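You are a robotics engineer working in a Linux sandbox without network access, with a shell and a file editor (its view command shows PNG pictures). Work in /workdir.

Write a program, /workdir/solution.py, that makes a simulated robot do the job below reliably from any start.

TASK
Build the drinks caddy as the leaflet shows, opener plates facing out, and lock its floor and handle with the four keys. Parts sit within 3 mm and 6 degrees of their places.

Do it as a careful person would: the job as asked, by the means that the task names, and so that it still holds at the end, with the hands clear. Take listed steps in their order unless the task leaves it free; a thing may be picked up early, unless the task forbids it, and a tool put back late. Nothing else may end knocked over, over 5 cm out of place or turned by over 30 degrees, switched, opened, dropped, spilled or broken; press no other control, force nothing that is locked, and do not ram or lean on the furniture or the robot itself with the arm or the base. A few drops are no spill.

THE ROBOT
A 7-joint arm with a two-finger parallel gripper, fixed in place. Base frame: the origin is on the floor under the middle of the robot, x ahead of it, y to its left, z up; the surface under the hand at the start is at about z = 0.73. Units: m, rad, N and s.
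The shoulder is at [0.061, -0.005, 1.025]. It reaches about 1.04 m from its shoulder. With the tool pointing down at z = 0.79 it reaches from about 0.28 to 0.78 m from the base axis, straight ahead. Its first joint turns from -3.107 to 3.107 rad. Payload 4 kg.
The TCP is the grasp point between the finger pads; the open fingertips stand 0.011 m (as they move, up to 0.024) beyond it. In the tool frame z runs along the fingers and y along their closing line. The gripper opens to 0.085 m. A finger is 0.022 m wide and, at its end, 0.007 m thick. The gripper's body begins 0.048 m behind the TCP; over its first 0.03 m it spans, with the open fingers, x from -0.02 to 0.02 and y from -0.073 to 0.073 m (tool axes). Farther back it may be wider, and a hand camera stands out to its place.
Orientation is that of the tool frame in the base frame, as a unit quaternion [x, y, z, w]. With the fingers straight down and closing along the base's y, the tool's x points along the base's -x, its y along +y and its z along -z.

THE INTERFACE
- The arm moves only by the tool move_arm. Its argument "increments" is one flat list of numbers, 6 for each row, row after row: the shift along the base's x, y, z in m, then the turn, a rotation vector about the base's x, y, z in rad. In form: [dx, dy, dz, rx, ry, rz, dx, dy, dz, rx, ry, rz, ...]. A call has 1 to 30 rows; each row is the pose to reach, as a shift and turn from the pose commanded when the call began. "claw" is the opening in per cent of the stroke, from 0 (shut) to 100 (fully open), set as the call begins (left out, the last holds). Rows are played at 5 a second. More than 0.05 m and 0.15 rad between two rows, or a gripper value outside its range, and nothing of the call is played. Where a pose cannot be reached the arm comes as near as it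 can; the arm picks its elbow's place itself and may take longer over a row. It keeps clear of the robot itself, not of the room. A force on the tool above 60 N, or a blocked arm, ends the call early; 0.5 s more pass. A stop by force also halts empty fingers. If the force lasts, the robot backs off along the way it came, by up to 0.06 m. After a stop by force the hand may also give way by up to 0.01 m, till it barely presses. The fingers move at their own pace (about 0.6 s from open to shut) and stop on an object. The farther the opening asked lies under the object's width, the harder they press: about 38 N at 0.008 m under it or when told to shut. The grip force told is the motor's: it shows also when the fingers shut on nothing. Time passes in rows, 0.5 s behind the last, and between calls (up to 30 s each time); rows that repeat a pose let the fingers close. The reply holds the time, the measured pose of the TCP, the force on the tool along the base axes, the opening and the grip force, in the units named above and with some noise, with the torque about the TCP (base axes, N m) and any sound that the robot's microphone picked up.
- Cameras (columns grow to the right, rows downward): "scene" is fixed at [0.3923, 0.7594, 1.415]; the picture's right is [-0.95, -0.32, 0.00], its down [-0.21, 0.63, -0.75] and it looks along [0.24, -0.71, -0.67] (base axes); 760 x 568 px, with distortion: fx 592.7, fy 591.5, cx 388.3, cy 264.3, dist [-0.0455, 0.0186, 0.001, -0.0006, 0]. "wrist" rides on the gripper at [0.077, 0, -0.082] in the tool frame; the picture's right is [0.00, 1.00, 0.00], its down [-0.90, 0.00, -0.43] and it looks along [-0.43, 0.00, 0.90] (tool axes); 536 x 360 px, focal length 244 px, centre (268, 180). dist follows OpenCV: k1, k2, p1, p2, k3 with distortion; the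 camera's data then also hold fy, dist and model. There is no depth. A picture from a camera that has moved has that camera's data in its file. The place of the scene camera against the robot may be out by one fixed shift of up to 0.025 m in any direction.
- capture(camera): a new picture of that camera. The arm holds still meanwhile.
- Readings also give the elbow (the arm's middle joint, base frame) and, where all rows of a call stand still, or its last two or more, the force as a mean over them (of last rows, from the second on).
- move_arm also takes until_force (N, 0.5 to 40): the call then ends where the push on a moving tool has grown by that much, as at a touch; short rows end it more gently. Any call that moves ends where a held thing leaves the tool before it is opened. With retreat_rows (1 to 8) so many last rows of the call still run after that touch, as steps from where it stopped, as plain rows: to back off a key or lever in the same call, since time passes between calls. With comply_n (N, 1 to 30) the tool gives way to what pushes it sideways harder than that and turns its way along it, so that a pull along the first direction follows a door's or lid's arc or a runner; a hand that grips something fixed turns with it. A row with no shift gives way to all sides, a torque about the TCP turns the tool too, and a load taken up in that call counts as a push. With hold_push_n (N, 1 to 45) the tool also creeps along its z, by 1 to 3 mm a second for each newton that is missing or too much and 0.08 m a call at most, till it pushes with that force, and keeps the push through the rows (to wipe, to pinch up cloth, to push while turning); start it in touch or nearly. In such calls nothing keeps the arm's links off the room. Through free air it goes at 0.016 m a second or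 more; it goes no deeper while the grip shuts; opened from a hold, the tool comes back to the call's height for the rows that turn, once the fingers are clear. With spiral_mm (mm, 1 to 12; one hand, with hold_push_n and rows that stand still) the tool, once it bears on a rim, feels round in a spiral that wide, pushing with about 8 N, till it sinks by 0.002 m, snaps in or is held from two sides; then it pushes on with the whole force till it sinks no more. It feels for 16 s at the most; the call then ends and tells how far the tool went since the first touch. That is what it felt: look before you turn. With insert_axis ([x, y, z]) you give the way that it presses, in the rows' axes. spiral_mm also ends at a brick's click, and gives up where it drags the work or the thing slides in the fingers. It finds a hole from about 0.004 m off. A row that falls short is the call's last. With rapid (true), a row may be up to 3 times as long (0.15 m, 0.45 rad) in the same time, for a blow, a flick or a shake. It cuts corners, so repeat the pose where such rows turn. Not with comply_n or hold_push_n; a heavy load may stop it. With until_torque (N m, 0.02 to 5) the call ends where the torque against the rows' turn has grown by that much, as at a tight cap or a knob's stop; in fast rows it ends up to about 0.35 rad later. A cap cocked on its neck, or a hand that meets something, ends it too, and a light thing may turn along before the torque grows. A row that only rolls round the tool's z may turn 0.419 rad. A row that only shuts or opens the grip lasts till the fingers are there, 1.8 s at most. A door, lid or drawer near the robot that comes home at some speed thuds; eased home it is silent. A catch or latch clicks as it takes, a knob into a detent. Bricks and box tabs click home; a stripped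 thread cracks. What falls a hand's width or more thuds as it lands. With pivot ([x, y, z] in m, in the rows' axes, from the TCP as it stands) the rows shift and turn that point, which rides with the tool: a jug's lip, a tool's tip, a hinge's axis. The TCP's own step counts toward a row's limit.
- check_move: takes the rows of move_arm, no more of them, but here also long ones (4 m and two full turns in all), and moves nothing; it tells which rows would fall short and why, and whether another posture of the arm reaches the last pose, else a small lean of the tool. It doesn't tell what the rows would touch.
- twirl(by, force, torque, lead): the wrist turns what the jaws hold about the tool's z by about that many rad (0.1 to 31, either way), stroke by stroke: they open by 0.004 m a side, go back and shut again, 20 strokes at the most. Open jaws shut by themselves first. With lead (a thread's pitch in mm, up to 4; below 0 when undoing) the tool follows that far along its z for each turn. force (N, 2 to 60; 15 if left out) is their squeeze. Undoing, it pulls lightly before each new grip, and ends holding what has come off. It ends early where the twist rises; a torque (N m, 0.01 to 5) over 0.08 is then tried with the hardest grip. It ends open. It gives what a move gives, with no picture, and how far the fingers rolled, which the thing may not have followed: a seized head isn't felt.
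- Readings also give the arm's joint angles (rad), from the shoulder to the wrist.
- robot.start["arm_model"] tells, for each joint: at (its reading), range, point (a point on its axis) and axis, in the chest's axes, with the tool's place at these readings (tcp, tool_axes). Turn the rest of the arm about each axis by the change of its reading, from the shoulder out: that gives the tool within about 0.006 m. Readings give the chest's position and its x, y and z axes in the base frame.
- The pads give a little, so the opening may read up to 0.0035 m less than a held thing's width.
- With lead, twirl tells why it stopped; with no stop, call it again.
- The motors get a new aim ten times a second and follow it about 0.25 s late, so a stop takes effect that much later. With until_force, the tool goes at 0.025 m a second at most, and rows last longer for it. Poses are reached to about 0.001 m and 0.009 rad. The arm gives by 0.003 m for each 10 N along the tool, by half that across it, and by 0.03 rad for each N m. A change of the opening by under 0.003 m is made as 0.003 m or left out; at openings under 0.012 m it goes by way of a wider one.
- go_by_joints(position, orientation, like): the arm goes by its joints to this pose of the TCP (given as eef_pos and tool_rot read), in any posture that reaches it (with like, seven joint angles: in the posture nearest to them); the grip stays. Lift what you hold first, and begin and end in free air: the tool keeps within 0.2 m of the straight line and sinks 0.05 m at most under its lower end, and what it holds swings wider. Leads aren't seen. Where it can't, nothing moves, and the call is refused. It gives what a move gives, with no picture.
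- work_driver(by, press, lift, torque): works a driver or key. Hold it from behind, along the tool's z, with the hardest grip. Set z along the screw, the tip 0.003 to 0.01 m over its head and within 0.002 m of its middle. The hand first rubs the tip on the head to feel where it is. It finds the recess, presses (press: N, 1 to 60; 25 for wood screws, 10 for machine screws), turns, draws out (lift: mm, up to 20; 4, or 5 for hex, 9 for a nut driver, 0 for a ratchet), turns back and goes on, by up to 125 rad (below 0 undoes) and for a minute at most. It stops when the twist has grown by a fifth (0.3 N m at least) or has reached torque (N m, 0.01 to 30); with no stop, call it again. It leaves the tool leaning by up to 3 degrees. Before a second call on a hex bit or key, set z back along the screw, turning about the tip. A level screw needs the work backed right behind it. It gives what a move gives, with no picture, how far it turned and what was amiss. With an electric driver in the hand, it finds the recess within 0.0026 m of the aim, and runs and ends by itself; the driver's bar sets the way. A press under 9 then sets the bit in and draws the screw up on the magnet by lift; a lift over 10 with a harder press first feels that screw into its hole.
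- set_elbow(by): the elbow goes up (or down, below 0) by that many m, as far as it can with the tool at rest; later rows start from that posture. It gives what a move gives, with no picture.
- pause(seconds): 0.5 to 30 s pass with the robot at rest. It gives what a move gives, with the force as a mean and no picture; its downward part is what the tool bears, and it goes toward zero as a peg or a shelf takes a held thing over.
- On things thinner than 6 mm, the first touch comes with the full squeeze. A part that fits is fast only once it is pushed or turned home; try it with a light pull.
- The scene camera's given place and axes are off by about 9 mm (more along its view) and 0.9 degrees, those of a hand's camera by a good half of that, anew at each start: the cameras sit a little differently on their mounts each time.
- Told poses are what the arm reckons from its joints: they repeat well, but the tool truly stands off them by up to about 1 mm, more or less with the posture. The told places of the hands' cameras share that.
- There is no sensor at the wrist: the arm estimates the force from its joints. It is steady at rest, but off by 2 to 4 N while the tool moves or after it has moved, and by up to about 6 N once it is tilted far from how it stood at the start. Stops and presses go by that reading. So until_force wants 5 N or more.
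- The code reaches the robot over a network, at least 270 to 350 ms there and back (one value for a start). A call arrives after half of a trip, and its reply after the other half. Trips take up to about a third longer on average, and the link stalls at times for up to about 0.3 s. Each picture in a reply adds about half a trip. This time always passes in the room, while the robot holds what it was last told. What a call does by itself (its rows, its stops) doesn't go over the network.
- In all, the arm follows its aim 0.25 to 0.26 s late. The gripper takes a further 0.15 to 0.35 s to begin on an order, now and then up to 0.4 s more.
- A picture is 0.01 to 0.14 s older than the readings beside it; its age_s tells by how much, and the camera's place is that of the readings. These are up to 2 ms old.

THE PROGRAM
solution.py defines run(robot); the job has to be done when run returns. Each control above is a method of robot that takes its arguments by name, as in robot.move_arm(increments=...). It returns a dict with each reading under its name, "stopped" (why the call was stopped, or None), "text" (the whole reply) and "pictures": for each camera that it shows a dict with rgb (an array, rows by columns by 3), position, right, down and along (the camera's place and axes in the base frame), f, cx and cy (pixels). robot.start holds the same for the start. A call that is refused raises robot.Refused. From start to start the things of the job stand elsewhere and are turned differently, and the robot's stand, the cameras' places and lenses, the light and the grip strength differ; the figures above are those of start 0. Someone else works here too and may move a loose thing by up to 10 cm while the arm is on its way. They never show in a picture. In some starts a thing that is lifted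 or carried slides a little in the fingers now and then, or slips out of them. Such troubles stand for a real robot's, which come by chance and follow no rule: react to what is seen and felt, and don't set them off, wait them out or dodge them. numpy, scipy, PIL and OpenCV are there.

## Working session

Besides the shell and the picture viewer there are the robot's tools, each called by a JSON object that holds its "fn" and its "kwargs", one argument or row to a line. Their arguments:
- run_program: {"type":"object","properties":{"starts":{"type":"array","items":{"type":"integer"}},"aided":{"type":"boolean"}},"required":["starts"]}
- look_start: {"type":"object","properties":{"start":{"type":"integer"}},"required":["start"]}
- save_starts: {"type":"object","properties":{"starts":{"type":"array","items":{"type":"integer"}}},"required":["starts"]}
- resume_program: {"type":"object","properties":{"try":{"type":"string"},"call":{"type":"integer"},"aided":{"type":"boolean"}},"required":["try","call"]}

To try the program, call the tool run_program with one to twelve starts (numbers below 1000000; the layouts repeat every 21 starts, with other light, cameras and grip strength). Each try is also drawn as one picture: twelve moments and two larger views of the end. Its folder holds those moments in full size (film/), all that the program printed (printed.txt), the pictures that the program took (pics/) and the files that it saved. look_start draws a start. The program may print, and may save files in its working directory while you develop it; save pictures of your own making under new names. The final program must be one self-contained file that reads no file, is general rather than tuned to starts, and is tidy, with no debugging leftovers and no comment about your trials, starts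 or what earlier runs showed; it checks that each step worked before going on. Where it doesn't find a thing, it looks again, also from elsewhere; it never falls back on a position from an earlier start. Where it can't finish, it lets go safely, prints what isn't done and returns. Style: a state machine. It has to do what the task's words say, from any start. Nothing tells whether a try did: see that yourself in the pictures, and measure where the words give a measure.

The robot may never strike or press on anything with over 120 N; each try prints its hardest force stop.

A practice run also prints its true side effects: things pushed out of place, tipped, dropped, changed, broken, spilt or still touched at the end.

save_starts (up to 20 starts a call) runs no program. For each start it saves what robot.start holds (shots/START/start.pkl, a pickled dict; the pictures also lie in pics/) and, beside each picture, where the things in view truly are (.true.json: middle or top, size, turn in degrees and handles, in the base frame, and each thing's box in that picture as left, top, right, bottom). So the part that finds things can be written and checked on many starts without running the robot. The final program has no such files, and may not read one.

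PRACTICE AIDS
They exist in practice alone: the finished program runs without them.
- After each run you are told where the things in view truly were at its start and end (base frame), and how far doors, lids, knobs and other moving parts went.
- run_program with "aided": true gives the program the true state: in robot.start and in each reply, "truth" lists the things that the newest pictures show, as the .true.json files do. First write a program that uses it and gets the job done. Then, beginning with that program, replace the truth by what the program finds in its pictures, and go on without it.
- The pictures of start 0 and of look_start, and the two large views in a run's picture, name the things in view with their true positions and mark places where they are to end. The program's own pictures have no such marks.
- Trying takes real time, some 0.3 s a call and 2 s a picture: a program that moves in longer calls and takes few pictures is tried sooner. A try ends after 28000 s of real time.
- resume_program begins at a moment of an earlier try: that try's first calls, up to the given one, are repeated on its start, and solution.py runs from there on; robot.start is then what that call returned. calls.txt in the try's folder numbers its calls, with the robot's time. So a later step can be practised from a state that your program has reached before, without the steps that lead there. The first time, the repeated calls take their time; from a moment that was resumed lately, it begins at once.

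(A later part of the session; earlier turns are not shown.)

```bash
cd /workdir; cat src/c_arm.py src/e_find.py
```

```text
# ---------------------------------------------------------------- reach and free space

SHOULDER = np.array([0.061, 0.0, 1.025])
UPPER_ARM, FOREARM, WRIST, STRETCH = 0.4207, 0.3144, 0.3095, 0.727
DOWN = np.diag([1.0, -1.0, -1.0])


class Trouble(Exception):
    """A step did not go as planned."""


def raised(place, height):
    return shift(z=height) @ place


def wrist_offset(tool):
    return tool[:3, 3] - WRIST * tool[:3, 2] - SHOULDER


def attitude(tool):
    """The tool's lean from straight down, the bearing of the wrist, and the camera's bearing from that."""
    axis = np.cross([0, 0, -1], tool[:3, 2])
    slant = axis * np.arccos(np.clip(-tool[2, 2], -1, 1)) / max(np.linalg.norm(axis), 1e-9)
    offset = wrist_offset(tool)
    bearing = np.arctan2(offset[1], offset[0])
    return slant, bearing, wrap(heading(turn(-slant) @ tool[:3, :3]) - bearing)


def reach_margin(tool):
    """How far a pose lies inside what the arm reaches with its elbow up, in millimetres or degrees."""
    offset = wrist_offset(tool)
    span = np.linalg.norm(offset)
    margin = min(STRETCH - span, span - 0.26) / MM
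    if margin < 0:
        return margin
    along = offset / span
    up = np.array([0, 0, 1]) - along[2] * along
    foot = (UPPER_ARM ** 2 - FOREARM ** 2 + span ** 2) / (2 * span)
    elbow = foot * along + np.sqrt(UPPER_ARM ** 2 - foot ** 2) * up / np.linalg.norm(up)
    bend = np.arccos((offset - elbow) @ tool[:3, 2] / FOREARM) / DEG
    return min(margin, 116 - bend, 155 - abs(attitude(tool)[2]) / DEG)


def drawn_in(tool):
    """The same pose, moved level toward the robot if that is needed to reach it."""
    offset = wrist_offset(tool)
    level = np.linalg.norm(offset[:2])
    excess = max(level - np.sqrt(max((STRETCH - 0.008) ** 2 - offset[2] ** 2, 0.01)), 0)
    return pose(np.r_[-offset[:2] * excess / level, 0]) @ tool


def glide(a, b, length, angle):
    """Poses on the straight line from a to b; the camera never swings past the robot's side."""
    (slant_a, *twist_a), (slant_b, *twist_b) = attitude(a), attitude(b)
    start = np.r_[a[:3, 3], slant_a, sum(twist_a)]
    change = np.r_[b[:3, 3], slant_b, sum(twist_b)] - start
    count = int(np.ceil(max(np.linalg.norm(change[:3]) / length, np.linalg.norm(change[3:]) / angle, 1)))
    steps = start + change * np.arange(1, count + 1)[:, None] / count
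    return [pose(s[:3], turn(s[3:6]) @ turn([0, 0, s[6]]) @ DOWN) for s in steps]


@lru_cache(maxsize=None)
def bare_hand(opening):
    return Solids([Thing("hand", np.eye(4), hand_shape(opening))])


class Space:
    """Things to keep clear of. The table and the `close` ones are placed so surely that the hand may come nearer."""

    FAR, TRUST = 15.0, 4.0

    def __init__(self, things, close=()):
        self.far = Solids([t for t in things if t not in close])
        self.close = Solids(close)

    def gap(self, body, place):
        height = (np.min(body.cloud @ place[2, :3]) + place[2, 3] - TABLE) / MM
        return min(self.far.gap(body, place, self.FAR * MM) / MM,
                   self.close.gap(body, place, self.FAR * MM) / MM + self.TRUST,
                   np.interp(height, (-100, 0, 1.2, 10, 20), (-100, 0, 10, 12, 20)))

    def sweep(self, body, places, least=-np.inf):
        """The smallest gap (mm) of a body on straight lines through some places."""
        smallest = self.gap(body, places[0])
        for a, b in zip(places, places[1:]):
            for place in between(a, b, 0.012, 0.08):
                if smallest < least:
                    return smallest
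                smallest = min(smallest, self.gap(body, place))
        return smallest

    def route(self, bodies, start, end, sag=0):
        """The corners of a clear way from `start` to `end`: up, across and down if that can be.

        The way across leaves room for a held part to slide down by `sag` millimetres."""
        def gap(tool):
            return min(self.gap(body, tool) for body in bodies)

        def clear(a, b, need=12.0):
            return all(reach_margin(p) > -1 and gap(p) >= need for p in glide(a, b, 0.012, 0.08)[::-1])

        leaving, arriving = (min(gap(p) - 0.7, 6.0) for p in (start, end))
        if np.linalg.norm(start[:2, 3] - end[:2, 3]) < 0.03 and clear(start, end, min(leaving, arriving)):
            return [start, end]
        for slack in sorted({sag, 0}, reverse=True):
            for level in max(start[2, 3], end[2, 3]) + np.arange(0, 0.4, 0.02):
                up, over = (drawn_in(raised(p, (level - p[2, 3]) / MM)) for p in (start, end))
                if (clear(end, over, arriving) and clear(start, up, leaving) and clear(up, over)
                        and (not slack or clear(raised(up, -slack), raised(over, -slack), 3))):
                    return [up, over, end]

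        chance = np.random.default_rng(0)
        trees = [[[start]], [[end]]]
        for round_ in range(1500):
            side = round_ % 2
            path = trees[side][chance.integers(len(trees[side]))]
            step = chance.normal((0, 0, 0.04, 0, 0, 0), (0.05, 0.05, 0.04, 0.1, 0.1, 0.2)) * chance.uniform(0.3, 1.5)
            node = stepped(path[-1], step)
            if gap(node) < 12 or not clear(path[-1], node, 12.0 if len(path) > 1 else (leaving, arriving)[side]):
                continue
            trees[side].append(path + [node])
            for other in sorted(trees[1 - side][1:], key=lambda p: len(p) * 40 + apart(p[-1], node)[0])[:2]:
                if clear(node, other[-1]):
                    corners = path + [node] + other[::-1]
                    return (corners[::-1] if side else corners)[1:]
        raise Trouble("no clear way for the arm")


# ---------------------------------------------------------------- the arm

class Arm:
    """`tool` is the measured pose and `aim` the commanded one, which is reckoned along."""

    def __init__(self, robot):
        self.robot, self.lens = robot, Lens()
        self._note(robot.start)
        self.aim = self.tool

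    def _note(self, reply):
        self.tool = pose(reply["eef_pos"], Rotation.from_quat(reply["tool_rot"]).as_matrix())
        self.opening = reply["gripper_width"] / MM
        self.force = np.array(reply["contact_force"])
        self.joints, self.stopped = reply["joint angles"], reply["stopped"]

    def play(self, poses, **options):
        """Goes through the poses; returns False if something stopped the tool."""
        resting = self.force
        for first in range(0, len(poses), 30):
            batch = poses[first:first + 30]
            rows = np.concatenate([step_between(self.aim, p) for p in batch])
            self._note(self.robot.move_arm(increments=rows.tolist(), **options))
            distance, angle = apart(self.tool, batch[-1])
            guarded = "until_force" in options
            pressing = np.linalg.norm(self.force - resting) > options.get("until_force", 15) or (guarded and distance > 6)
            if self.stopped or (not pressing and (distance > 10 or angle > 3)):
                self.aim = self.tool
                return False
            self.aim = stepped(batch[-1], (0.3 if distance < 2 else 0) * step_between(batch[-1], self.tool))
            if pressing and guarded:
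                return False
        return True

    def move(self, target, pace=0.04):
        if not self.play(glide(self.aim, target, pace, 0.13)):
            raise Trouble(f"the arm did not get to its pose ({self.stopped})")

    def shifted(self, vector):
        return pose(vector) @ self.aim

    def settle(self, target, point=(0, 0, 0)):
        """Brings a point of the tool's frame exactly to where it lies at the target pose."""
        distance, angle = apart(self.tool, target)
        if distance > 5 or angle > 0.5:
            self.move(target, 0.02)
        goal = apply(target, point) - self.tool[:3, :3] @ point
        if np.linalg.norm(goal - self.tool[:3, 3]) > 0.4 * MM:
            self.move(self.shifted(goal - self.aim[:3, 3]))

    def feel(self, direction, marks, paces, force):
        """Goes slowly past marks (mm) along a direction; returns True if the tool met something."""
        distances = [0.0]
        for mark, pace in zip(marks, paces):
            count = int(np.ceil(abs(mark - distances[-1]) / pace))
            distances += list(np.linspace(distances[-1], mark, count + 1)[1:])
        return not self.play([self.shifted(np.multiply(direction, d * MM)) for d in distances[1:]], until_force=force)

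    def set_opening(self, opening):
        self._note(self.robot.move_arm(increments=[0.0] * 6, claw=float(np.clip(100 * opening / FULL_OPENING, 0, 100))))

    def is_wound(self):
        """Whether the first joint points so far from the wrist that it may run into its stop."""
        return abs(wrap(self.joints[0] - attitude(self.tool)[1])) > 1.4

    def raise_elbow(self):
        self._note(self.robot.set_elbow(by=0.4))

    def swing_to(self, target):
        """Goes by the joints into the elbow-up posture at a pose."""
        _, bearing, twist = attitude(target)
        self._note(self.robot.go_by_joints(
            position=target[:3, 3].tolist(), orientation=Rotation.from_matrix(target[:3, :3]).as_quat().tolist(),
            like=[float(bearing), 0.6, 0.0, 1.3, 0.0, 1.1, float(twist)]))
        self.aim = self.tool

    def look(self, held=()):
        view = View(self.robot.capture(camera="wrist")["pictures"]["wrist"], self.opening, self.lens, held)
        self.tool = view.tool
        return view


# ---------------------------------------------------------------- finding things

CELL = 2 * MM
CORNER, CELLS = np.array([0.2, -0.55]), (420, 660)
STOCK = {"leaflet": 1, "rack": 2, "end": 2, "side": 2, "cross divider": 1, "short divider": 1, "handle": 1, "key block": 1, "key": 4}
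FIXTURES = ("leaflet", "rack", "key block")
SURE, CERTAIN = 0.55, 0.78
TUMBLES = np.diag([MM] * 3 + [DEG / 2] * 3)
SLIDES = TUMBLES[[0, 1, 5]]


def ramp(value, low, high):
    return np.clip((value - low) / (high - low), 0, 1)


def tones(rgb):
    """Warmth (red against blue), ruddiness (red and blue against green) and brightness of colours."""
    return np.log(rgb + 6) @ np.array([[1, 1, 1 / 3], [0, -2, 1 / 3], [-1, 1, 1 / 3]], np.float32)


def spread(places, count, room):
    """The first of some places, passing over those within `room` millimetres and degrees of an earlier one."""
    taken = []
    for place in places:
        if len(taken) < count and all(max(apart(place, other)) > room for other in taken):
            taken.append(place)
    return taken


def silhouette(view, clouds, grow):
    """The pixels that some convex clouds of points cover, and those within `grow` of them."""
    mask = np.zeros(view.rgb.shape[:2], np.uint8)
    for points in clouds:
        points = points[apply(inv(view.camera), points)[:, 2] > 4 * MM]
        if len(points) > 2:
            cv2.fillConvexPoly(mask, cv2.convexHull(np.rint(view.project(points)).astype(np.int32)), 1)
    return cv2.dilate(mask, np.ones((2 * grow + 1,) * 2, np.uint8)) > 0


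@lru_cache(maxsize=None)
def stencil(kind, rest, height, yaw):
    """Weights that favour a thing's section at some height, and an empty ring around it."""
    solids = Solids([Thing(kind, spin(z=yaw) @ RESTS[kind][rest])])
    half = int(np.abs(solids.cloud[:, :2]).max() / CELL) + 9
    grid = np.mgrid[-half:half + 1, -half:half + 1].transpose(1, 2, 0) * CELL
    points = np.dstack([grid, np.full(grid.shape[:2], height)])
    outside = np.min([(points @ planes[:, :3].T - planes[:, 3]).max(2) for planes in solids.planes], 0) / MM
    inner = ramp(outside, 0.5, -1.5) * (outside > -25)
    ring = ramp(cv2.distanceTransform((outside > 0).astype(np.uint8), cv2.DIST_L2, 5), 1, 2.5) * (outside < 12)
    return (inner / inner.sum() - ring / ring.sum()).astype(np.float32)


class Survey:
    """Pictures from several places. A thing's section at some height must have its colour in all of them."""

    def __init__(self, views, things=()):
        self.views = views
        self.clear = [~silhouette(view, view.blinds.points, 7) for view in views]
        colours = [tones(view.rgb) for view in views]
        solids, points = Solids(things), np.mgrid[0.36:0.7:0.01, -0.15:0.45:0.01, TABLE:TABLE:1j].reshape(3, -1).T
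        ground = np.vstack([view.read(view.project(points)[None], colour)[0][view.sees(points, solids)]
                            for view, colour in zip(views, colours)])
        table = np.median(ground, 0)
        for width in (0.15, 0.08, 0.04, 0.03):
            table = np.median(ground[np.abs(ground - table)[:, :2].max(1) < width], 0)
        self.tones = [colour - table.astype(np.float32) for colour in colours]

    def likeness(self, kind):
        """For each picture, how well each pixel's colour suits a kind of thing."""
        maps = []
        for view, tone in zip(self.views, self.tones):
            warmth, ruddiness, brightness = np.moveaxis(tone, 2, 0)
            warm, pale = ramp(warmth, 0.07, 0.2), np.maximum(ramp(brightness, 0.22, 0.34), ramp(view.rgb[..., 1], 228, 244))
            if kind == "table":
                maps.append(ramp(np.abs(tone[..., :2]).max(2), 0.1, 0.05) * ramp(np.abs(brightness), 0.55, 0.4))
            elif kind == "leaflet":
                maps.append(np.maximum(np.maximum(pale, ramp(brightness, 0.1, 0.25) * ramp(warmth, 0.02, 0.07)), warm / 2))
            elif kind in ("key", "cross divider"):
                maps.append(warm * ramp(ruddiness, -0.07, -0.01) * (1 - pale))
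            else:
                maps.append(np.maximum(warm, pale))
        return maps

    def open_pixels(self, things):
        clouds = Solids(things).points
        return [clear & ~silhouette(view, clouds, 2) for view, clear in zip(self.views, self.clear)]

    def layers(self, images, height):
        """The pictures laid on a level plane; what they do not show is NaN."""
        corners = np.array([(0, 0), (0, 100), (100, 100), (100, 0)], np.float32) + 200
        points = np.c_[CORNER + corners[:, ::-1] * CELL, np.full(4, TABLE + height)]
        out = []
        for view, image in zip(self.views, images):
            local = apply(inv(view.camera), points)
            focal = view.focal * view.lens.zoom
            plane = np.linalg.lstsq(np.c_[corners, np.ones(4)], np.c_[local[:, :2] * focal + local[:, 2:] * view.centre, local[:, 2]], rcond=None)[0].T
            layer = cv2.warpPerspective(image, plane, CELLS[::-1], flags=cv2.INTER_LINEAR | cv2.WARP_INVERSE_MAP, borderValue=np.nan)
            rows, columns = np.ogrid[:CELLS[0], :CELLS[1]]
            out.append(np.where(plane[2, 0] * columns + plane[2, 1] * rows + plane[2, 2] > 0.02, layer, np.nan))
        return np.array(out)

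    def candidates(self, kind, rest, known, count, base=0.0):
        """The best places for a thing, each with the share of its section that the pictures bear out."""
        images = [np.where(free, like, np.nan).astype(np.float32) for like, free in zip(self.likeness(kind), self.open_pixels(known))]
        top = apply(RESTS[kind][rest], body(kind).cloud)[:, 2].max()
        heights = np.array([0.5, 0.75] if top > 0.1 else [0.35, 0.85] if top > 0.03 else [0.75]) * top
        hulls = []
        for height in heights:
            layers = self.layers(images, base + height)
            seen = np.isfinite(layers).sum(0)
            hulls.append((np.where(seen, np.fmin.reduce(layers), 0) * np.minimum(0.5 + 0.2 * seen, 1)).astype(np.float32))
        yaws = np.arange(0, 360 if rest else 180, 15 if kind == "key" else 5)
        scores = np.array([sum(cv2.filter2D(hull, -1, stencil(kind, rest, height, yaw)) for hull, height in zip(hulls, heights))
                           for yaw in yaws]) / len(heights)
        best, found = scores.max(0), []
        for _ in range(count):
            cell = np.unravel_index(best.argmax(), best.shape)
            place = on_table(*(CORNER + np.array(cell) * CELL), yaws[scores[:, cell[0], cell[1]].argmax()] * DEG)
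            found.append((best[cell], pose((0, 0, base)) @ place @ RESTS[kind][rest]))
            cv2.circle(best, (int(cell[1]), int(cell[0])), 8, -1.0, -1)
        return found

    def outlines(self, group, seeds, known, steps=SLIDES, room=85):
        """Places near some seeds, the best first, at which a group of things covers the most pixels of its colour."""
        gains = [cv2.resize((free * np.interp(like, (0, 0.5, 1), (-1, 0, 1))).astype(np.float32), None,
                            fx=1 / 3, fy=1 / 3, interpolation=cv2.INTER_AREA)
                 for like, free in zip(self.likeness(group[0].kind), self.open_pixels(known))]
        corners = [points[ConvexHull(points).vertices] for points in Solids(group).points]
        cloud, cuts = np.vstack(corners), np.cumsum([len(c) for c in corners])[:-1]

        def gain(place):
            total, points = 0.0, apply(place, cloud)
            for view, image in zip(self.views, gains):
                mask = np.zeros(image.shape, np.uint8)
                for pixels in np.split(np.clip((view.project(points) - 1) * 16 / 3, -1e5, 1e5).astype(np.int32), cuts):
                    cv2.fillConvexPoly(mask, cv2.convexHull(pixels), 1, shift=4)
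                total += np.vdot(image, mask)
            return total

        def climb(place, sizes):
            best = gain(place)
            for step in [from_step(step * sense * size) for size in sizes for step in steps for sense in (1, -1)]:
                while (value := gain(place @ step)) > best:
                    best, place = value, place @ step
            return best, place

        tries = [climb(seed, (24, 12, 12)) for seed in spread(sorted(seeds, key=gain, reverse=True), 40, room)]
        for place in spread([place for _, place in sorted(tries, key=lambda t: -t[0])], 16, room * 0.7):
            yield climb(place, (6, 6, 3, 3, 1.5))[1]

    def agreement(self, thing, others):
        """How much better a thing's colour fills its outline than the ring around that."""
        sums = np.array([[1.4, 2.0], [0.0, 2.0]])
        clouds = Solids([thing]).points
        for view, like, free in zip(self.views, self.likeness(thing.kind), self.open_pixels(self.rivals(thing.kind, others))):
            inner = silhouette(view, clouds, 0) & free
            ring = silhouette(view, clouds, 5) & ~silhouette(view, clouds, 2) & free
            sums += [[like[part].sum(), part.sum()] for part in (inner, ring)]
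        return sums[0, 0] / sums[0, 1] - sums[1, 0] / sums[1, 1]

    @staticmethod
    def rivals(kind, things):
        """The things whose colour could be taken for that of a kind."""
        return [t for t in things if kind != "key" or t.kind not in ("floor", "handle")]

    def rate(self, thing, others, yaws=(0,)):
        """Fits a thing where it rests; returns how sure it is, from 0 to 1."""
        fit = fit_on_table(self.views, [thing], others, [(0, 0, 0, 0, 0, yaw) for yaw in yaws])
        fit.adopt()
        return (fit.score + self.agreement(thing, others)) / 2

    def tone_at(self, points, others):
        """The median tone at some points, in the pictures that show them; NaN if none does."""
        solids = Solids(others)
        seen = np.vstack([view.read(view.project(points)[None], tone)[0][view.sees(points, solids)]
                          for view, tone in zip(self.views, self.tones)])
        return np.median(seen, 0) if len(seen) > 5 else np.full(3, np.nan)

    def face_out(self, end, others):
        """Turns an end's pose round if the grey opener plate is on the other face."""
        plate = np.mgrid[11.5:11.5:1j, -12:13:4, 120:147:4].reshape(3, -1).T * MM
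        wood = np.mgrid[9.5:9.5:1j, -30:31:60, 104:147:3].reshape(3, -1).T * MM
        greyness = [np.subtract(*(self.tone_at(apply(end.place @ flip, points), others + [end])[0] for points in (wood, plate)))
                    for flip in (np.eye(4), HALF_TURN)]
        print("      plate", np.round(greyness, 2))
        if np.argmax(np.nan_to_num(greyness, nan=0.2)):
            end.place = end.place @ HALF_TURN

    def find_part(self, kind, known):
        """A part in a rack, in any rest on the table or on top of something flat, or leaning on other things."""
        rivals, slot = self.rivals(kind, known), RACK_SLOTS.get(kind.split()[-1])
        places = [(0.0, t.place @ slot) for t in known if t.kind == "rack" and slot is not None]
        best, seeds = (0.0, None), []
        for base in (0, 24 * MM):
            for rest in range(len(RESTS[kind])):
                found = self.candidates(kind, rest, rivals, 2, base)
                places += [(0.04 * (rest > 0), place) for score, place in found if score > 0.35]
                seeds += found
            for doubt, place in places:
                thing = Thing(kind, place)
                rating = self.rate(thing, known, (0, -14, 14) if kind == "key" else (0,)) - doubt
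                print("      try", kind, round(rating, 2), place[:3, 3], place[2, :3])
                best = max(best, (rating, thing), key=lambda b: b[0])
            if best[0] > (SURE if kind == "key" else CERTAIN):
                break
            places = []
        if kind != "key" and (best[0] < CERTAIN or is_fallen(best[1])):
            best = max(best, self.find_leaning(kind, [place for _, place in seeds], known), key=lambda b: b[0])
        if best[0] < SURE:
            return []
        if kind == "end":
            self.face_out(best[1], known)
        return [best[1]]

    def find_leaning(self, kind, places, known):
        """The rating and the pose of a part that lies in any way near one of some places."""
        cloud, others = body(kind).cloud, Solids(known)
        centre = pose((cloud.min(0) + cloud.max(0)) / 2)
        tips = [(0, 0)] + [(size * x, size * y) for size in (20, 45) for x, y in ((1, 0), (-1, 0), (0, 1), (0, -1))]
        seeds = [stepped(place @ centre, np.r_[0, 0, 0.01, place[:3, 1] * a * DEG + place[:3, 2] * b * DEG]) for place in places for a, b in tips]
        best = (0.0, None)
        for frame in self.outlines([Thing(kind, inv(centre))], seeds, known, TUMBLES, 15):
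            thing = Thing(kind, frame @ inv(centre))
            for search in ({0: 8, 4: 6, 5: 6}, {1: 6, 2: 6, 3: 4}, {0: 4, 4: 3, 5: 3}):
                fit = Fit(self.views, [thing], others, thing.place @ centre, [3] * 6, search)
                thing = fit.moved()[0]
            sunk = max(TABLE - Solids([thing]).cloud[:, 2].min(), -others.gap(body(kind), thing.place)) / MM
            rating = (fit.score + self.agreement(thing, known)) / 2 - 0.06 - 0.3 * ramp(sunk, 3, 15)
            print("      try", kind, round(rating, 2), round(fit.score, 2), fit.count, round(sunk), thing.place[:3, 3], thing.place[2, :3])
            best = max(best, (rating, thing), key=lambda b: b[0])
        return best

    def find_group(self, group, seeds, known, enough):
        """A tall group of things on the table, given in its own frame, as it stands near one of some seeds."""
        for place in self.outlines(group, seeds, known):
            fit = fit_on_table(self.views, [Thing(t.kind, place @ t.place) for t in group], known)
            if fit.score > enough and fit.count > 100:
                fit.adopt()
                return fit.things
        return []

    def find_leaflet(self, known):
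        seeds = [on_table(x, y, 0) for x in np.arange(0.5, 1, 0.05) for y in np.arange(-0.3, 0.61, 0.1)]
        leaflet = Thing("leaflet", np.eye(4))
        leaflet.place = next(self.outlines([leaflet], seeds, known))
        return [leaflet] if self.rate(leaflet, known) > SURE - 0.15 else []

    def find_rack(self, known):
        """A full rack; its divider is told by colour, and the end's outer face by the grey opener plate."""
        full = [Thing(kind, shift(52) @ RACK_SLOTS[kind.split()[-1]]) for kind in ("end", "side", "short divider")]
        full.append(Thing("rack", shift(52)))
        likely = [place[:2, 3] for _, place in self.candidates("end", 0, known, 12, 8 * MM)]
        for spots in (likely, np.mgrid[0.42:0.85:0.06, -0.35:0.62:0.06].reshape(2, -1).T):
            group = self.find_group(full, [on_table(x, y, yaw * DEG) for x, y in spots for yaw in range(0, 360, 30)], known, 0.7)
            if group:
                break
        else:
            return []
        end, _, divider, _ = group
        face = np.mgrid[0:0:1j, -55:56:10, 30:45:7].reshape(3, -1).T * MM
        if self.tone_at(apply(divider.place, face), known + group[:2])[1] > 0.08:
            group[2] = Thing("cross divider", divider.place)
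        self.face_out(end, known + group[1:])
        return group

    def find_caddy(self, built, known):
        """Moves the caddy's parts to where the pictures show them; returns whether they do."""
        fit, frame = fit_on_table(self.views, built, known), built[0].place
        if fit.score > SURE:
            fit.adopt()
            return True
        if len(built) == 1:
            floor = Thing("floor", self.candidates("floor", 0, known, 1)[0][1])
            floor.place = min((floor.place, floor.place @ HALF_TURN), key=lambda p: apart(p, frame)[1])
            found = [floor] if self.rate(floor, known) > SURE else []
        else:
            seeds = [frame @ shift(x, y) for x in range(-100, 101, 25) for y in range(-100, 101, 25)]
            found = self.find_group([Thing(t.kind, inv(frame) @ t.place) for t in built], seeds, known, SURE)
        for thing, moved in zip(built, found):
            thing.place = moved.place
        return bool(found)

    def ground(self, things):
        """The table top between and just around the things on it, as far as the pictures show nothing else there."""
        images = [np.where(free, like, np.nan).astype(np.float32)
                  for like, free in zip(self.likeness("table"), self.open_pixels(things))]
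        layers = self.layers(images, 0.0)
        grey = (np.nansum(layers, 0) >= 0.5 * np.isfinite(layers).sum(0)).astype(np.uint8)
        points = Solids(things).cloud
        near, far = (next(t.place[0, 3] for t in things if t.kind == kind) for kind in ("key block", "leaflet"))
        return Ground(cv2.erode(cv2.medianBlur(grey, 9), np.ones((11, 11), np.uint8)),
                      (near - 0.052, points[:, 1].min() - 0.04), (far, points[:, 1].max() + 0.04))


class Ground:
    """Where things may be put down."""

    def __init__(self, cells, low, high):
        self.cells, self.low, self.high = cells, np.maximum(low, CORNER), np.minimum(high, CORNER + np.subtract(CELLS, 1) * CELL)
        self.spots = np.mgrid[low[0]:high[0]:0.02, low[1]:high[1]:0.02].reshape(2, -1).T

    def bare(self, kind, place):
        points = apply(place, body(kind).cloud)[:, :2]
        inside = (points > self.low).all() and (points < self.high).all()
        return inside and self.cells[tuple(np.rint((points - CORNER) / CELL).astype(int).T)].all()


def find_floor(views):
    """The floor, with its x toward the robot's left."""
    score, place = Survey(views).candidates("floor", 0, [], 1)[0]
    if score < 0.74:
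        raise Trouble("the floor is not to be seen")
    return Thing("floor", place)


def take_stock(bench, views, held):
    """Searches for the things that are missing, and for those that are not in their places; returns the things found anew."""
    survey, anew = Survey(views, bench.others(*held)), []

    def search():
        for kind, count in STOCK.items():
            finder = {"leaflet": survey.find_leaflet, "rack": survey.find_rack}.get(kind, partial(survey.find_part, kind))
            while sum(t.kind == kind for t in bench.things) < count and (found := finder(bench.others(*held))):
                bench.things += found
                anew.extend(found)

    search()
    if not survey.find_caddy(bench.built, bench.others(*bench.built, *held)):
        raise Trouble("the caddy is not to be seen")
    before = len(bench.things)
    for thing in bench.others(*bench.built, *held, *anew):
        fit = fit_on_table(views, [thing], bench.others(thing, *held))
        if fit.score > 0.72:
            fit.adopt()
        elif thing.kind not in FIXTURES and fit.count > 20:
            bench.things.remove(thing)
    if len(bench.things) < before:
        search()
    for kind, count in STOCK.items():
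        if sum(t.kind == kind for t in bench.things) < count:
            raise Trouble(f"the {kind} is not to be seen")
    bench.ground = bench.ground or survey.ground(bench.things)
    return anew
```

```bash
cd /workdir; cat src/d_plan.py
```

```text
# ---------------------------------------------------------------- grips and seats

ENOUGH, PLENTY = 3.0, 9.0
SILL = 172.5


class Grip:
    """A way to hold a part. `cost` tells, in millimetres of clearance, how much less it is liked."""

    def __init__(self, width, point, toward, tilt=0, roll=0, cost=0.0, spare=18, approach=40.0, frame=np.eye(4)):
        self.width, self.cost, self.approach = width, cost, approach
        self.wide, self.loose = round(width + spare), round(width + min(spare, 9))
        self.tool = frame @ grasp(point, toward, tilt, roll, width)
        self.start = frame @ shift(z=approach) @ inv(frame) @ self.tool


def key_grip(tilt, cost):
    """Across the head, with the pads set outward so that they stay off the end."""
    return Grip(28, (11 * np.cos(tilt * DEG) - 4, 0, 23.5 + 11 * np.sin(abs(tilt) * DEG)), 0, tilt, cost=cost, spare=14)


END_GRIPS = [Grip(18, (0, 0, 165), toward, tilt, cost=abs(tilt) / 5, approach=60)
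             for toward in (90, -90) for tilt in (0, 10, 20, -10)]
SIDE_GRIPS = [Grip(8, (0, along * sense, 48), 90 * sense, tilt, cost=abs(tilt) / 5 + abs(along - 16) / 8)
              for sense in (1, -1) for along in (16, 28, 0) for tilt in (0, 12, -10)]
CROSS_GRIPS = [Grip(6, (0, along * sense, 29), 90 * sense, tilt, cost=abs(tilt) / 5 + abs(along - 22) / 8)
               for sense in (1, -1) for along in (22, 0) for tilt in (0, 12, 24)]
SHORT_GRIPS = [Grip(6, (0, along * sense, 36), 90 * sense, tilt, cost=abs(along - 20) / 4)
               for sense in (1, -1) for along, tilt in ((20, 12), (20, 9), (25, 15))]
LOW_KEY_GRIPS = [key_grip(tilt, cost) for tilt, cost in ((-27, 0), (-24, 0.5), (-31, 0.5))]
HIGH_KEY_GRIPS = [key_grip(tilt, abs(tilt + 10) / 8) for tilt in (-10, 0, -20, -30)]
THREAD_GRIPS = [Grip(26, (-26, 0, 1.5 + 11 * np.sin(tilt * DEG)), 0, tilt, cost=(44 - tilt) / 8, spare=12)
                for tilt in (44, 34, 24)]
PUSH_GRIPS = [Grip(26, (50, 0, 5), 0, tilt, spare=12) for tilt in (18, 10)]
CENTRE_GRIPS = [Grip(26, (0, 0, 5), toward, 10, spare=12) for toward in (0, 180)]
DRAG_GRIPS = [Grip(50, (along, 0, 8), toward, tilt, cost=abs(tilt) / 5, spare=14)
              for along in (98, -98) for toward in (0, 180) for tilt in (0, -15, 15)]
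PARK_GRIPS = {
    "key": [Grip(width, (0, 0, height), toward, tilt, cost=abs(tilt) / 8 + toward / 90 + (height - 24) / 4, spare=14)
            for width, toward in ((28, 0), (11, 90)) for tilt in (0, -18, 18, -32, 32) for height in (24, 31)],
    "handle": [Grip(26, (along, 0, 7.5), 0, 0, roll, cost=abs(roll) / 4 + abs(along) / 30, spare=12)
               for along in (0, 40, -40) for roll in (0, 8, -8, 14, -14)],
}
SEAT_GRIPS = {"key": LOW_KEY_GRIPS, "handle": THREAD_GRIPS, "end": END_GRIPS, "side": SIDE_GRIPS,
              "cross divider": CROSS_GRIPS, "short divider": SHORT_GRIPS}


def bar_grips(rest, low, high, depth, spare):
    """Grips for a lying end, on the bar between its rim and a hole; one finger goes into the hole."""
    frame = shift(z=(low + high) / 2) @ pose(rotation=RESTS["end"][rest][:3, :3].T)
    return [Grip(high - low, (0, 0, 9 - depth), toward, spare=spare, frame=frame) for toward in (90, -90)]


@lru_cache(maxsize=None)
def turning_grips(kind, rest):
    """Grips across the axis about which a fallen part turns to its next rest; the hand leans before and after.

    An end is too wide for that, and is taken by the bar over its hole."""
    if kind == "end":
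        return bar_grips(rest, 191.7, 212, 16.5, 7)
    grips, then = [], RESTS[kind][NEXT_REST[kind][rest]][2]
    for up in [(RESTS[kind][rest] @ flip)[2] for flip in flips(kind)]:
        frame = pose(rotation=np.c_[then[:3], np.cross(up[:3], then[:3]), up[:3]])
        points = apply(inv(frame), SHAPES[kind].solids[0][1]) / MM
        low, high = points.min(0), points.max(0)
        middle = np.maximum((low + high) / 2, high - (30, np.inf, 30))
        for tilt in (45, 35, 55):
            sin, cos = np.sin(tilt * DEG), np.cos(tilt * DEG)
            lowest = (1.5 + 11 * cos - then[3] / MM, -np.inf, 1.5 + 11 * sin - up[3] / MM)
            tip = np.maximum(middle - 8 * np.array([sin, 0, cos]), lowest)
            grips += [Grip(high[1] - low[1], tip, toward, tilt * sense, cost=abs(tilt - 45) / 6, spare=12, frame=frame)
                      for toward, sense in ((0, -1), (180, 1))]
    return grips


@lru_cache(maxsize=None)
def shifting_grips(kind, rest):
    """Grips from above for a fallen part that first has to go to a better spot."""
    if kind == "end":
        return turning_grips(kind, rest) + bar_grips(rest, 0, 11.5, 12, 5) if rest else END_GRIPS
    size, grips = np.ptp(apply(RESTS[kind][rest], body(kind).cloud), axis=0) / MM, []
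    for axis, toward in ((1, 0), (1, 180), (0, 90), (0, -90)):
        for along in (0, 0.28, -0.28) if size[1 - axis] > 100 else (0,):
            for tilt in (0, 20, -20) if size[axis] < 75 else ():
                point = np.r_[np.roll((along * size[1 - axis], 0), 1 - axis), max(1.5 + 11 * np.sin(abs(tilt) * DEG), size[2] - 24)]
                grips.append(Grip(size[axis], point, toward, tilt, cost=abs(tilt) / 8 + size[axis] / 20 + 6 * abs(along),
                                  spare=12, frame=inv(RESTS[kind][rest])))
    return grips


def straight(first, last, pace):
    """Rows of an insertion. Each gives the depth, two sideways offsets (mm) and a pitch (degrees)."""
    return [(depth, 0, 0, 0) for depth in np.linspace(first, last, int(np.ceil(abs(last - first) / pace)) + 1)[1:]]


def swaying(first, mouth, last, across, along):
    """Rows that go slowly and in circles through the mouth of an opening."""
    share = np.linspace(0, 1, 46)
    size, angle = np.interp(share, (0, 0.15, 0.5, 0.9, 1), (0, 0.6, 1, 1, 0)), share * 10 * np.pi
    circles = zip(mouth - 1.5 + 6 * share, across * size * np.cos(angle), along * size * np.sin(angle), 0 * share)
    return straight(first, mouth - 1.5, 2) + list(circles) + straight(mouth + 4.5, last, 2)


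def creeping(first, last, radius=1.4):
    """A slow advance in circles that swell and shrink, so that an end that leans along is set free again."""
    swells = int(np.ceil(abs(last - first) / 5))
    share = np.linspace(0, 1, 27 * swells + 1)[1:]
    size, angle = radius * np.abs(np.sin(share * swells * np.pi)), share * swells * 7.5 * np.pi
    return list(zip(first + (last - first) * share, size * np.cos(angle), size * np.sin(angle), 0 * share))


def corner_by_corner():
    """A side goes in pitched: one corner finds its groove, and is pushed deep into it while the other finds its own."""
    rows = swaying(0, 5, 10, 2.5, 0) + swaying(10, 15.4, 30, 2.5, 0)
    return [(depth, across, np.interp(depth, (0, 2, 10, 13.5, 20, 26), (0, 3, 3, -2.5, -2.5, 0)),
             np.interp(depth, (0, 1.5, 22, 30), (0, 4, 4, 0))) for depth, across, _, _ in rows]


class Seat:
    """A part's way home: its poses in the caddy's frame, of which the last two bound the insertion.

    `stages` hold the rows that take the part through each opening on that last stretch."""

    def __init__(self, name, kind, manner, home, steps, grips, side=1, stages=()):
        self.name, self.kind, self.manner, self.grips, self.stages = name, kind, manner, grips, stages
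        self.mirror = np.eye(4) if side > 0 else HALF_TURN
        self.home = self.mirror @ home
        self.way = [self.mirror @ step @ home for step in steps]


def end_askew(hand, depth, aside, angle):
    """An end whose mortise has its leading wall (on the side `hand`) at `depth` and `aside` of the tenon's flank."""
    return shift(depth, hand * (25 + aside)) @ spin(z=hand * angle) @ shift(9, -hand * 25.5)


def end_seat(name, side, hand):
    outside = end_askew(hand, 117, 3.5, 9) @ shift(-77)
    seat = Seat(name, "end", "slide", shift(77), [raised(outside, 32), outside, shift()], END_GRIPS, side)
    seat.hand = hand
    return seat


def table_seat(kind, place, grips):
    return Seat(f"{kind}'s spot on the table", kind, "park", place, [shift(z=32), shift()], grips)


PUSH_SEATS = [Seat("handle", "handle", "push", shift(z=SILL), [shift(x, 0, 0.6) for x in (-77, -48, 0)], PUSH_GRIPS, side)
              for side in (1, -1)]


def leaflet_steps():
    """The leaflet's steps in order; each lists the seats of which one is to be filled."""
    home, along = shift(), spin(z=90)
    sides = {"left": 1, "right": -1}
    key_way = [shift(14, 0, 38), shift(0, 0, 26), home]
    nose_down = shift(-77, 0, SILL + 9.6) @ spin(y=2) @ shift(z=-9)
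    steps = [[end_seat(f"{name} end", side, hand) for hand in (1, -1)] for name, side in sides.items()]
    steps += [[Seat(f"{name} floor key", "key", "press", shift(92.5, 0, 2), key_way, LOW_KEY_GRIPS, side,
                    [swaying(0, 4, 15, 0.5, 2.2)])] for name, side in sides.items()]
    steps += [[Seat(f"{name} side", "side", "lower", shift(0, 72, 24) @ along, [shift(z=96), shift(z=86), home],
                    SIDE_GRIPS, side, [corner_by_corner()])] for name, side in (("far", -1), ("near", 1))]
    halving = [swaying(0, 4, 15, 2.1, 2.1), swaying(15, 28, 34, 2.1, 2.1)]
    steps.append([Seat("cross divider", "cross divider", "lower", shift(z=48), [shift(z=66), shift(z=52), home],
                       CROSS_GRIPS, 1, halving)])
    steps.append([Seat("short divider", "short divider", "drop", shift(z=48) @ along,
                       [shift(z=64) @ spin(z=askew), shift(z=52), shift(z=18)], SHORT_GRIPS, 1, halving)
                  for askew in (20, -20)])
    steps.append([Seat("handle's first end", "handle", "thread", shift(-77, 0, SILL),
                       [nose_down @ shift(x) @ shift(77, 0, -SILL) for x in (-140, -125, 0)], THREAD_GRIPS, side) for side in (1, -1)])
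    steps.append(PUSH_SEATS)
    centring = [Seat("handle's middle", "handle", "centre", shift(z=SILL), [home, home], CENTRE_GRIPS)]
    for name, side in sides.items():
        steps += [centring, [Seat(f"{name} handle key", "key", "lower", shift(93, 0, SILL - 4), key_way, HIGH_KEY_GRIPS, side,
                                  [swaying(0, 4, 15, 1.9, 1.9)])]]
    return steps + [centring]


STEPS = leaflet_steps()


@lru_cache(maxsize=None)
def body(kind):
    return Solids([Thing(kind, np.eye(4))])


def pick_margin(space, place, grip, least=-np.inf):
    tools = [place @ grip.tool, place @ grip.start]
    margin = min(reach_margin(tools[0]) + 2, reach_margin(tools[1]) + 8)
    return margin if margin < least else min(margin, space.sweep(bare_hand(grip.wide), tools, least))


def put_margin(space, kind, way, grip, least=-np.inf):
    tools = [place @ grip.tool for place in way]
    margin = min(reach_margin(tool) for tool in tools)
    if margin < least:
        return margin
    margin = min([margin] + [space.far.gap(body(kind), place) / MM for place in way])
    return margin if margin < least else min(margin, space.sweep(bare_hand(grip.loose), tools, least))


class Errand:
    """One part, taken with one grip (from its other side if `flip` is a half turn) to one seat."""

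    def __init__(self, part, flip, grip, seat, merit=0.0):
        self.part, self.flip, self.grip, self.seat, self.merit = part, flip, grip, seat, merit


def space_to_pick(part, things, built):
    """The space around a part; the hand may come close to the caddy where the part is in it."""
    inside = Solids(built).gap(body(part.kind), part.place) < 5 * MM
    return Space([t for t in things if t is not part], [t for t in built if inside and t is not part])


def best_errand(parts, seats, frame, things, built, enough=ENOUGH):
    """The errand with the most room for the hand, or None if none has enough."""
    best = None
    for part in parts:
        putting = Space([t for t in things if t is not part], [t for t in built if t is not part])
        picking = space_to_pick(part, things, built)
        for seat in seats:
            way = [frame @ place for place in seat.way]
            for grip in sorted(seat.grips, key=lambda g: g.cost):
                least = max(enough, best.merit + grip.cost) if best else enough
                put = min(put_margin(putting, part.kind, way, grip, least), PLENTY) if least < PLENTY else 0
                for flip in flips(part.kind) if put > least else []:
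                    place = part.place @ flip
                    if seat.manner == "push" and max(apart(place, way[0])) > 70:
                        continue
                    margin = min(put, pick_margin(picking, place, grip, least))
                    twists = sum(abs(attitude(p @ grip.tool)[2]) for p in (place, way[-1]))
                    merit = margin - grip.cost - 0.2 * twists
                    if margin > enough and (best is None or merit > best.merit):
                        best = Errand(part, flip, grip, seat, merit)
    return best


# ---------------------------------------------------------------- what to do next

WORK_ZONE = Shape().solid(2, rectangle(-165, 165, -86, 86), 0, 60)


class Bench:
    """What stands where on the table, and which steps of the leaflet are left."""

    def __init__(self):
        self.steps = list(STEPS)
        self.things, self.built = [], []
        self.ground, self.site = None, None

    @property
    def frame(self):
        return self.built[0].place

    def others(self, *things):
        return [t for t in self.things if t not in things]

    def fitted(self, kind):
        return [t for t in self.built if t.kind == kind]

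    def riders(self):
        """The handle and its keys, which can slide together in the ends."""
        return [t for t in self.built if t.place[2, 3] > TABLE + 0.1]

    def seated(self, seat, place):
        """A pose of a seat in the base frame; the handle's keys go with the handle, which can slide."""
        slack = [t.place[:2, 3] - self.frame[:2, 3] for t in self.fitted("handle") if seat.kind == "key"]
        return pose(np.r_[sum(slack, np.zeros(2)), 0]) @ self.frame @ place

    def loose(self, *kinds):
        return [t for t in self.things if t.kind in kinds and t not in self.built]

    def next_errand(self):
        """Stands up what has fallen, clears the work zone, draws the floor to a good site, then follows the leaflet."""
        if len(self.built) > 1:
            self.site = self.frame
        elif self.site is None:
            self.site = self._pick_site()
        return self._righting() or self._clearing() or self._dragging() or self._building()

    def _righting(self):
        fallen = [part for part in self.loose(*SEAT_GRIPS) if is_fallen(part)]
        for enough in (ENOUGH, 0.5, -3):
            for part in sorted(fallen, key=lambda t: -Solids([t]).cloud[:, 2].mean()):
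                rests = sorted(range(len(RESTS[part.kind])), key=partial(lean, part))
                for rest in [rest for rest in rests if lean(part, rest) < 75]:
                    errand = (rest and self._parking(part, NEXT_REST[part.kind][rest], turning_grips(part.kind, rest), max(enough, 0.5))
                              or self._parking(part, rest, shifting_grips(part.kind, rest), enough))
                    if errand:
                        return errand
        if fallen:
            raise Trouble(f"there is no way to stand the fallen {fallen[0].kind} up")
        return None

    def _clearing(self):
        for part in self.loose(*PARK_GRIPS):
            grips = THREAD_GRIPS if part.kind == "handle" else PARK_GRIPS["key"]
            if part.parkings < 3 and not self._well_placed(part, part.place, grips, ENOUGH):
                errand = self._parking(part, 0, PARK_GRIPS[part.kind])
                if errand:
                    return errand
        return None

    def _dragging(self):
        if max(apart(self.frame, self.site)) < 4:
            return None
        errand = self._drag_to(self.site, self.things)
        if errand is None:
            raise Trouble("there is no room to draw the floor to its site")
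        return errand

    def _building(self):
        seats = self.steps[0]
        kind = seats[0].kind
        parts = self.fitted(kind) if seats[0].manner in ("push", "centre") else self.loose(kind)
        if kind in ("end", "side") and parts:
            parts = [min(parts, key=lambda t: apart(t.place, self.frame @ seats[0].home)[0])]
        errand = best_errand(parts, seats, self.frame, self.things, self.built)
        for part in parts:
            if errand is None and part in self.loose(*PARK_GRIPS) and not self._takers(part, seats[0].grips):
                errand = self._parking(part, 0, PARK_GRIPS[kind])
        errand = errand or best_errand(parts, seats, self.frame, self.things, self.built, 0.5)
        if errand is None:
            raise Trouble(f"there is no way to bring the {seats[0].name} to its place")
        return errand

    def _drag_to(self, site, things):
        steps = [inv(self.frame) @ p for p in [self.frame] + between(self.frame, site, 0.02, 0.1)]
        seat = Seat("floor's site", "floor", "drag", shift(), steps, DRAG_GRIPS)
        return best_errand(self.built, [seat], self.frame, things, self.built)

    def _pick_site(self):
        """The nearest place for the floor at which every step is in reach and has room."""
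        fixed = [t for t in self.things if t.kind not in PARK_GRIPS or not self._takers(t, PARK_GRIPS[t.kind])]
        spread = np.arange(-90, 91, 15)
        moves = sorted(((x, y, yaw) for x in spread for y in spread for yaw in (0, -7, 7, -14, 14)),
                       key=lambda m: np.hypot(m[0], m[1]) + 3 * abs(m[2]))
        for need in (ENOUGH + 2.5, ENOUGH + 0.5):
            for x, y, yaw in moves:
                site = shift(x, y) @ self.frame @ spin(z=yaw)
                if self._workable(site, fixed, need) and (not (x or y or yaw) or self._drag_to(site, fixed)):
                    return site
        raise Trouble("there is no place with room to build the caddy")

    def _workable(self, site, fixed, need):
        """Tries each step against reach and the things that stay; the caddy itself leaves room for the hand."""
        for seats in self.steps[2:4] + self.steps[:2] + self.steps[4:]:
            around = [t for t in fixed if t.kind not in ("floor", "end", seats[0].kind)]
            space = Space(around)
            for frame in [site] + [site @ shift(-6)] * (seats is self.steps[1]):
                if not any(put_margin(space, seat.kind, [frame @ p for p in seat.way], grip, need) >= need
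                           for seat in seats for grip in seat.grips):
                    return False
        return True

    def _finished_space(self, part):
        """The space around a loose part once the caddy stands."""
        caddy = [Thing("floor", self.site)] + [Thing(seats[0].kind, self.site @ seats[0].home) for seats in STEPS[:8]]
        return Space(caddy + self.others(part, *self.built))

    def _well_placed(self, part, place, grips, need, for_now=False):
        """Whether a part can be taken with one of some grips: at once, or out of the work zone when its turn comes."""
        zones = Solids([Thing("zone", p, WORK_ZONE) for p in (self.site, self.frame)])
        if not for_now and zones.gap(body(part.kind), place) / MM < need + 2:
            return False
        space = Space(self.others(part)) if for_now else self._finished_space(part)
        return any(pick_margin(space, place @ flip, grip, need) > need for grip in grips for flip in flips(part.kind))

    def _spots(self, part, rest=0, room=15):
        """Bare places on the table with `room` millimetres all round, the nearest first."""
        around, spots = Solids(self.others(part)), self.ground.spots
        for x, y in spots[np.argsort(np.linalg.norm(spots - part.place[:2, 3], axis=1))]:
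            for yaw in np.r_[np.arctan2(y, x) / DEG + np.array([0, 90, 180, -90, 45, -45, 135, -135]), 90, -90] * DEG:
                place = on_table(x, y, yaw) @ RESTS[part.kind][rest]
                if self.ground.bare(part.kind, place) and around.gap(body(part.kind), place, room * MM) >= room * MM:
                    yield place

    def _takers(self, part, grips, enough=ENOUGH):
        """Those of some grips with which a part can be taken from where it is."""
        space = space_to_pick(part, self.things, self.built)
        return [g for g in grips if any(pick_margin(space, part.place @ flip, g, enough) > enough for flip in flips(part.kind))]

    def _parking(self, part, rest, grips, enough=ENOUGH):
        """An errand that puts a part down in some rest, at a spot from which it can be taken on."""
        grips = self._takers(part, grips, enough)
        later = turning_grips(part.kind, rest) if rest else SEAT_GRIPS[part.kind]
        for need in (PLENTY, ENOUGH + 2) if grips else ():
            for place in self._spots(part, rest):
                if self._well_placed(part, place, later, need, rest > 0):
                    seats = [table_seat(part.kind, inv(self.frame) @ place, grips)]
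                    errand = best_errand([part], seats, self.frame, self.things, self.built, enough)
                    if errand and self._room_for(part, place, errand.grip):
                        return errand
        return None

    def _room_for(self, part, place, grip):
        return put_margin(Space(self.others(part)), part.kind, [raised(place, 32), place], grip, ENOUGH + 2) > ENOUGH + 2

    def resting_spot(self, part, rest, grips):
        """A place to stand a held part, with room for the hand at each of some grips."""
        for room in (50, 30, 15):
            for place in self._spots(part, rest, room):
                if all(self._room_for(part, place, grip) for grip in grips):
                    return place
        raise Trouble(f"there is no room to put the {part.kind} down")
```

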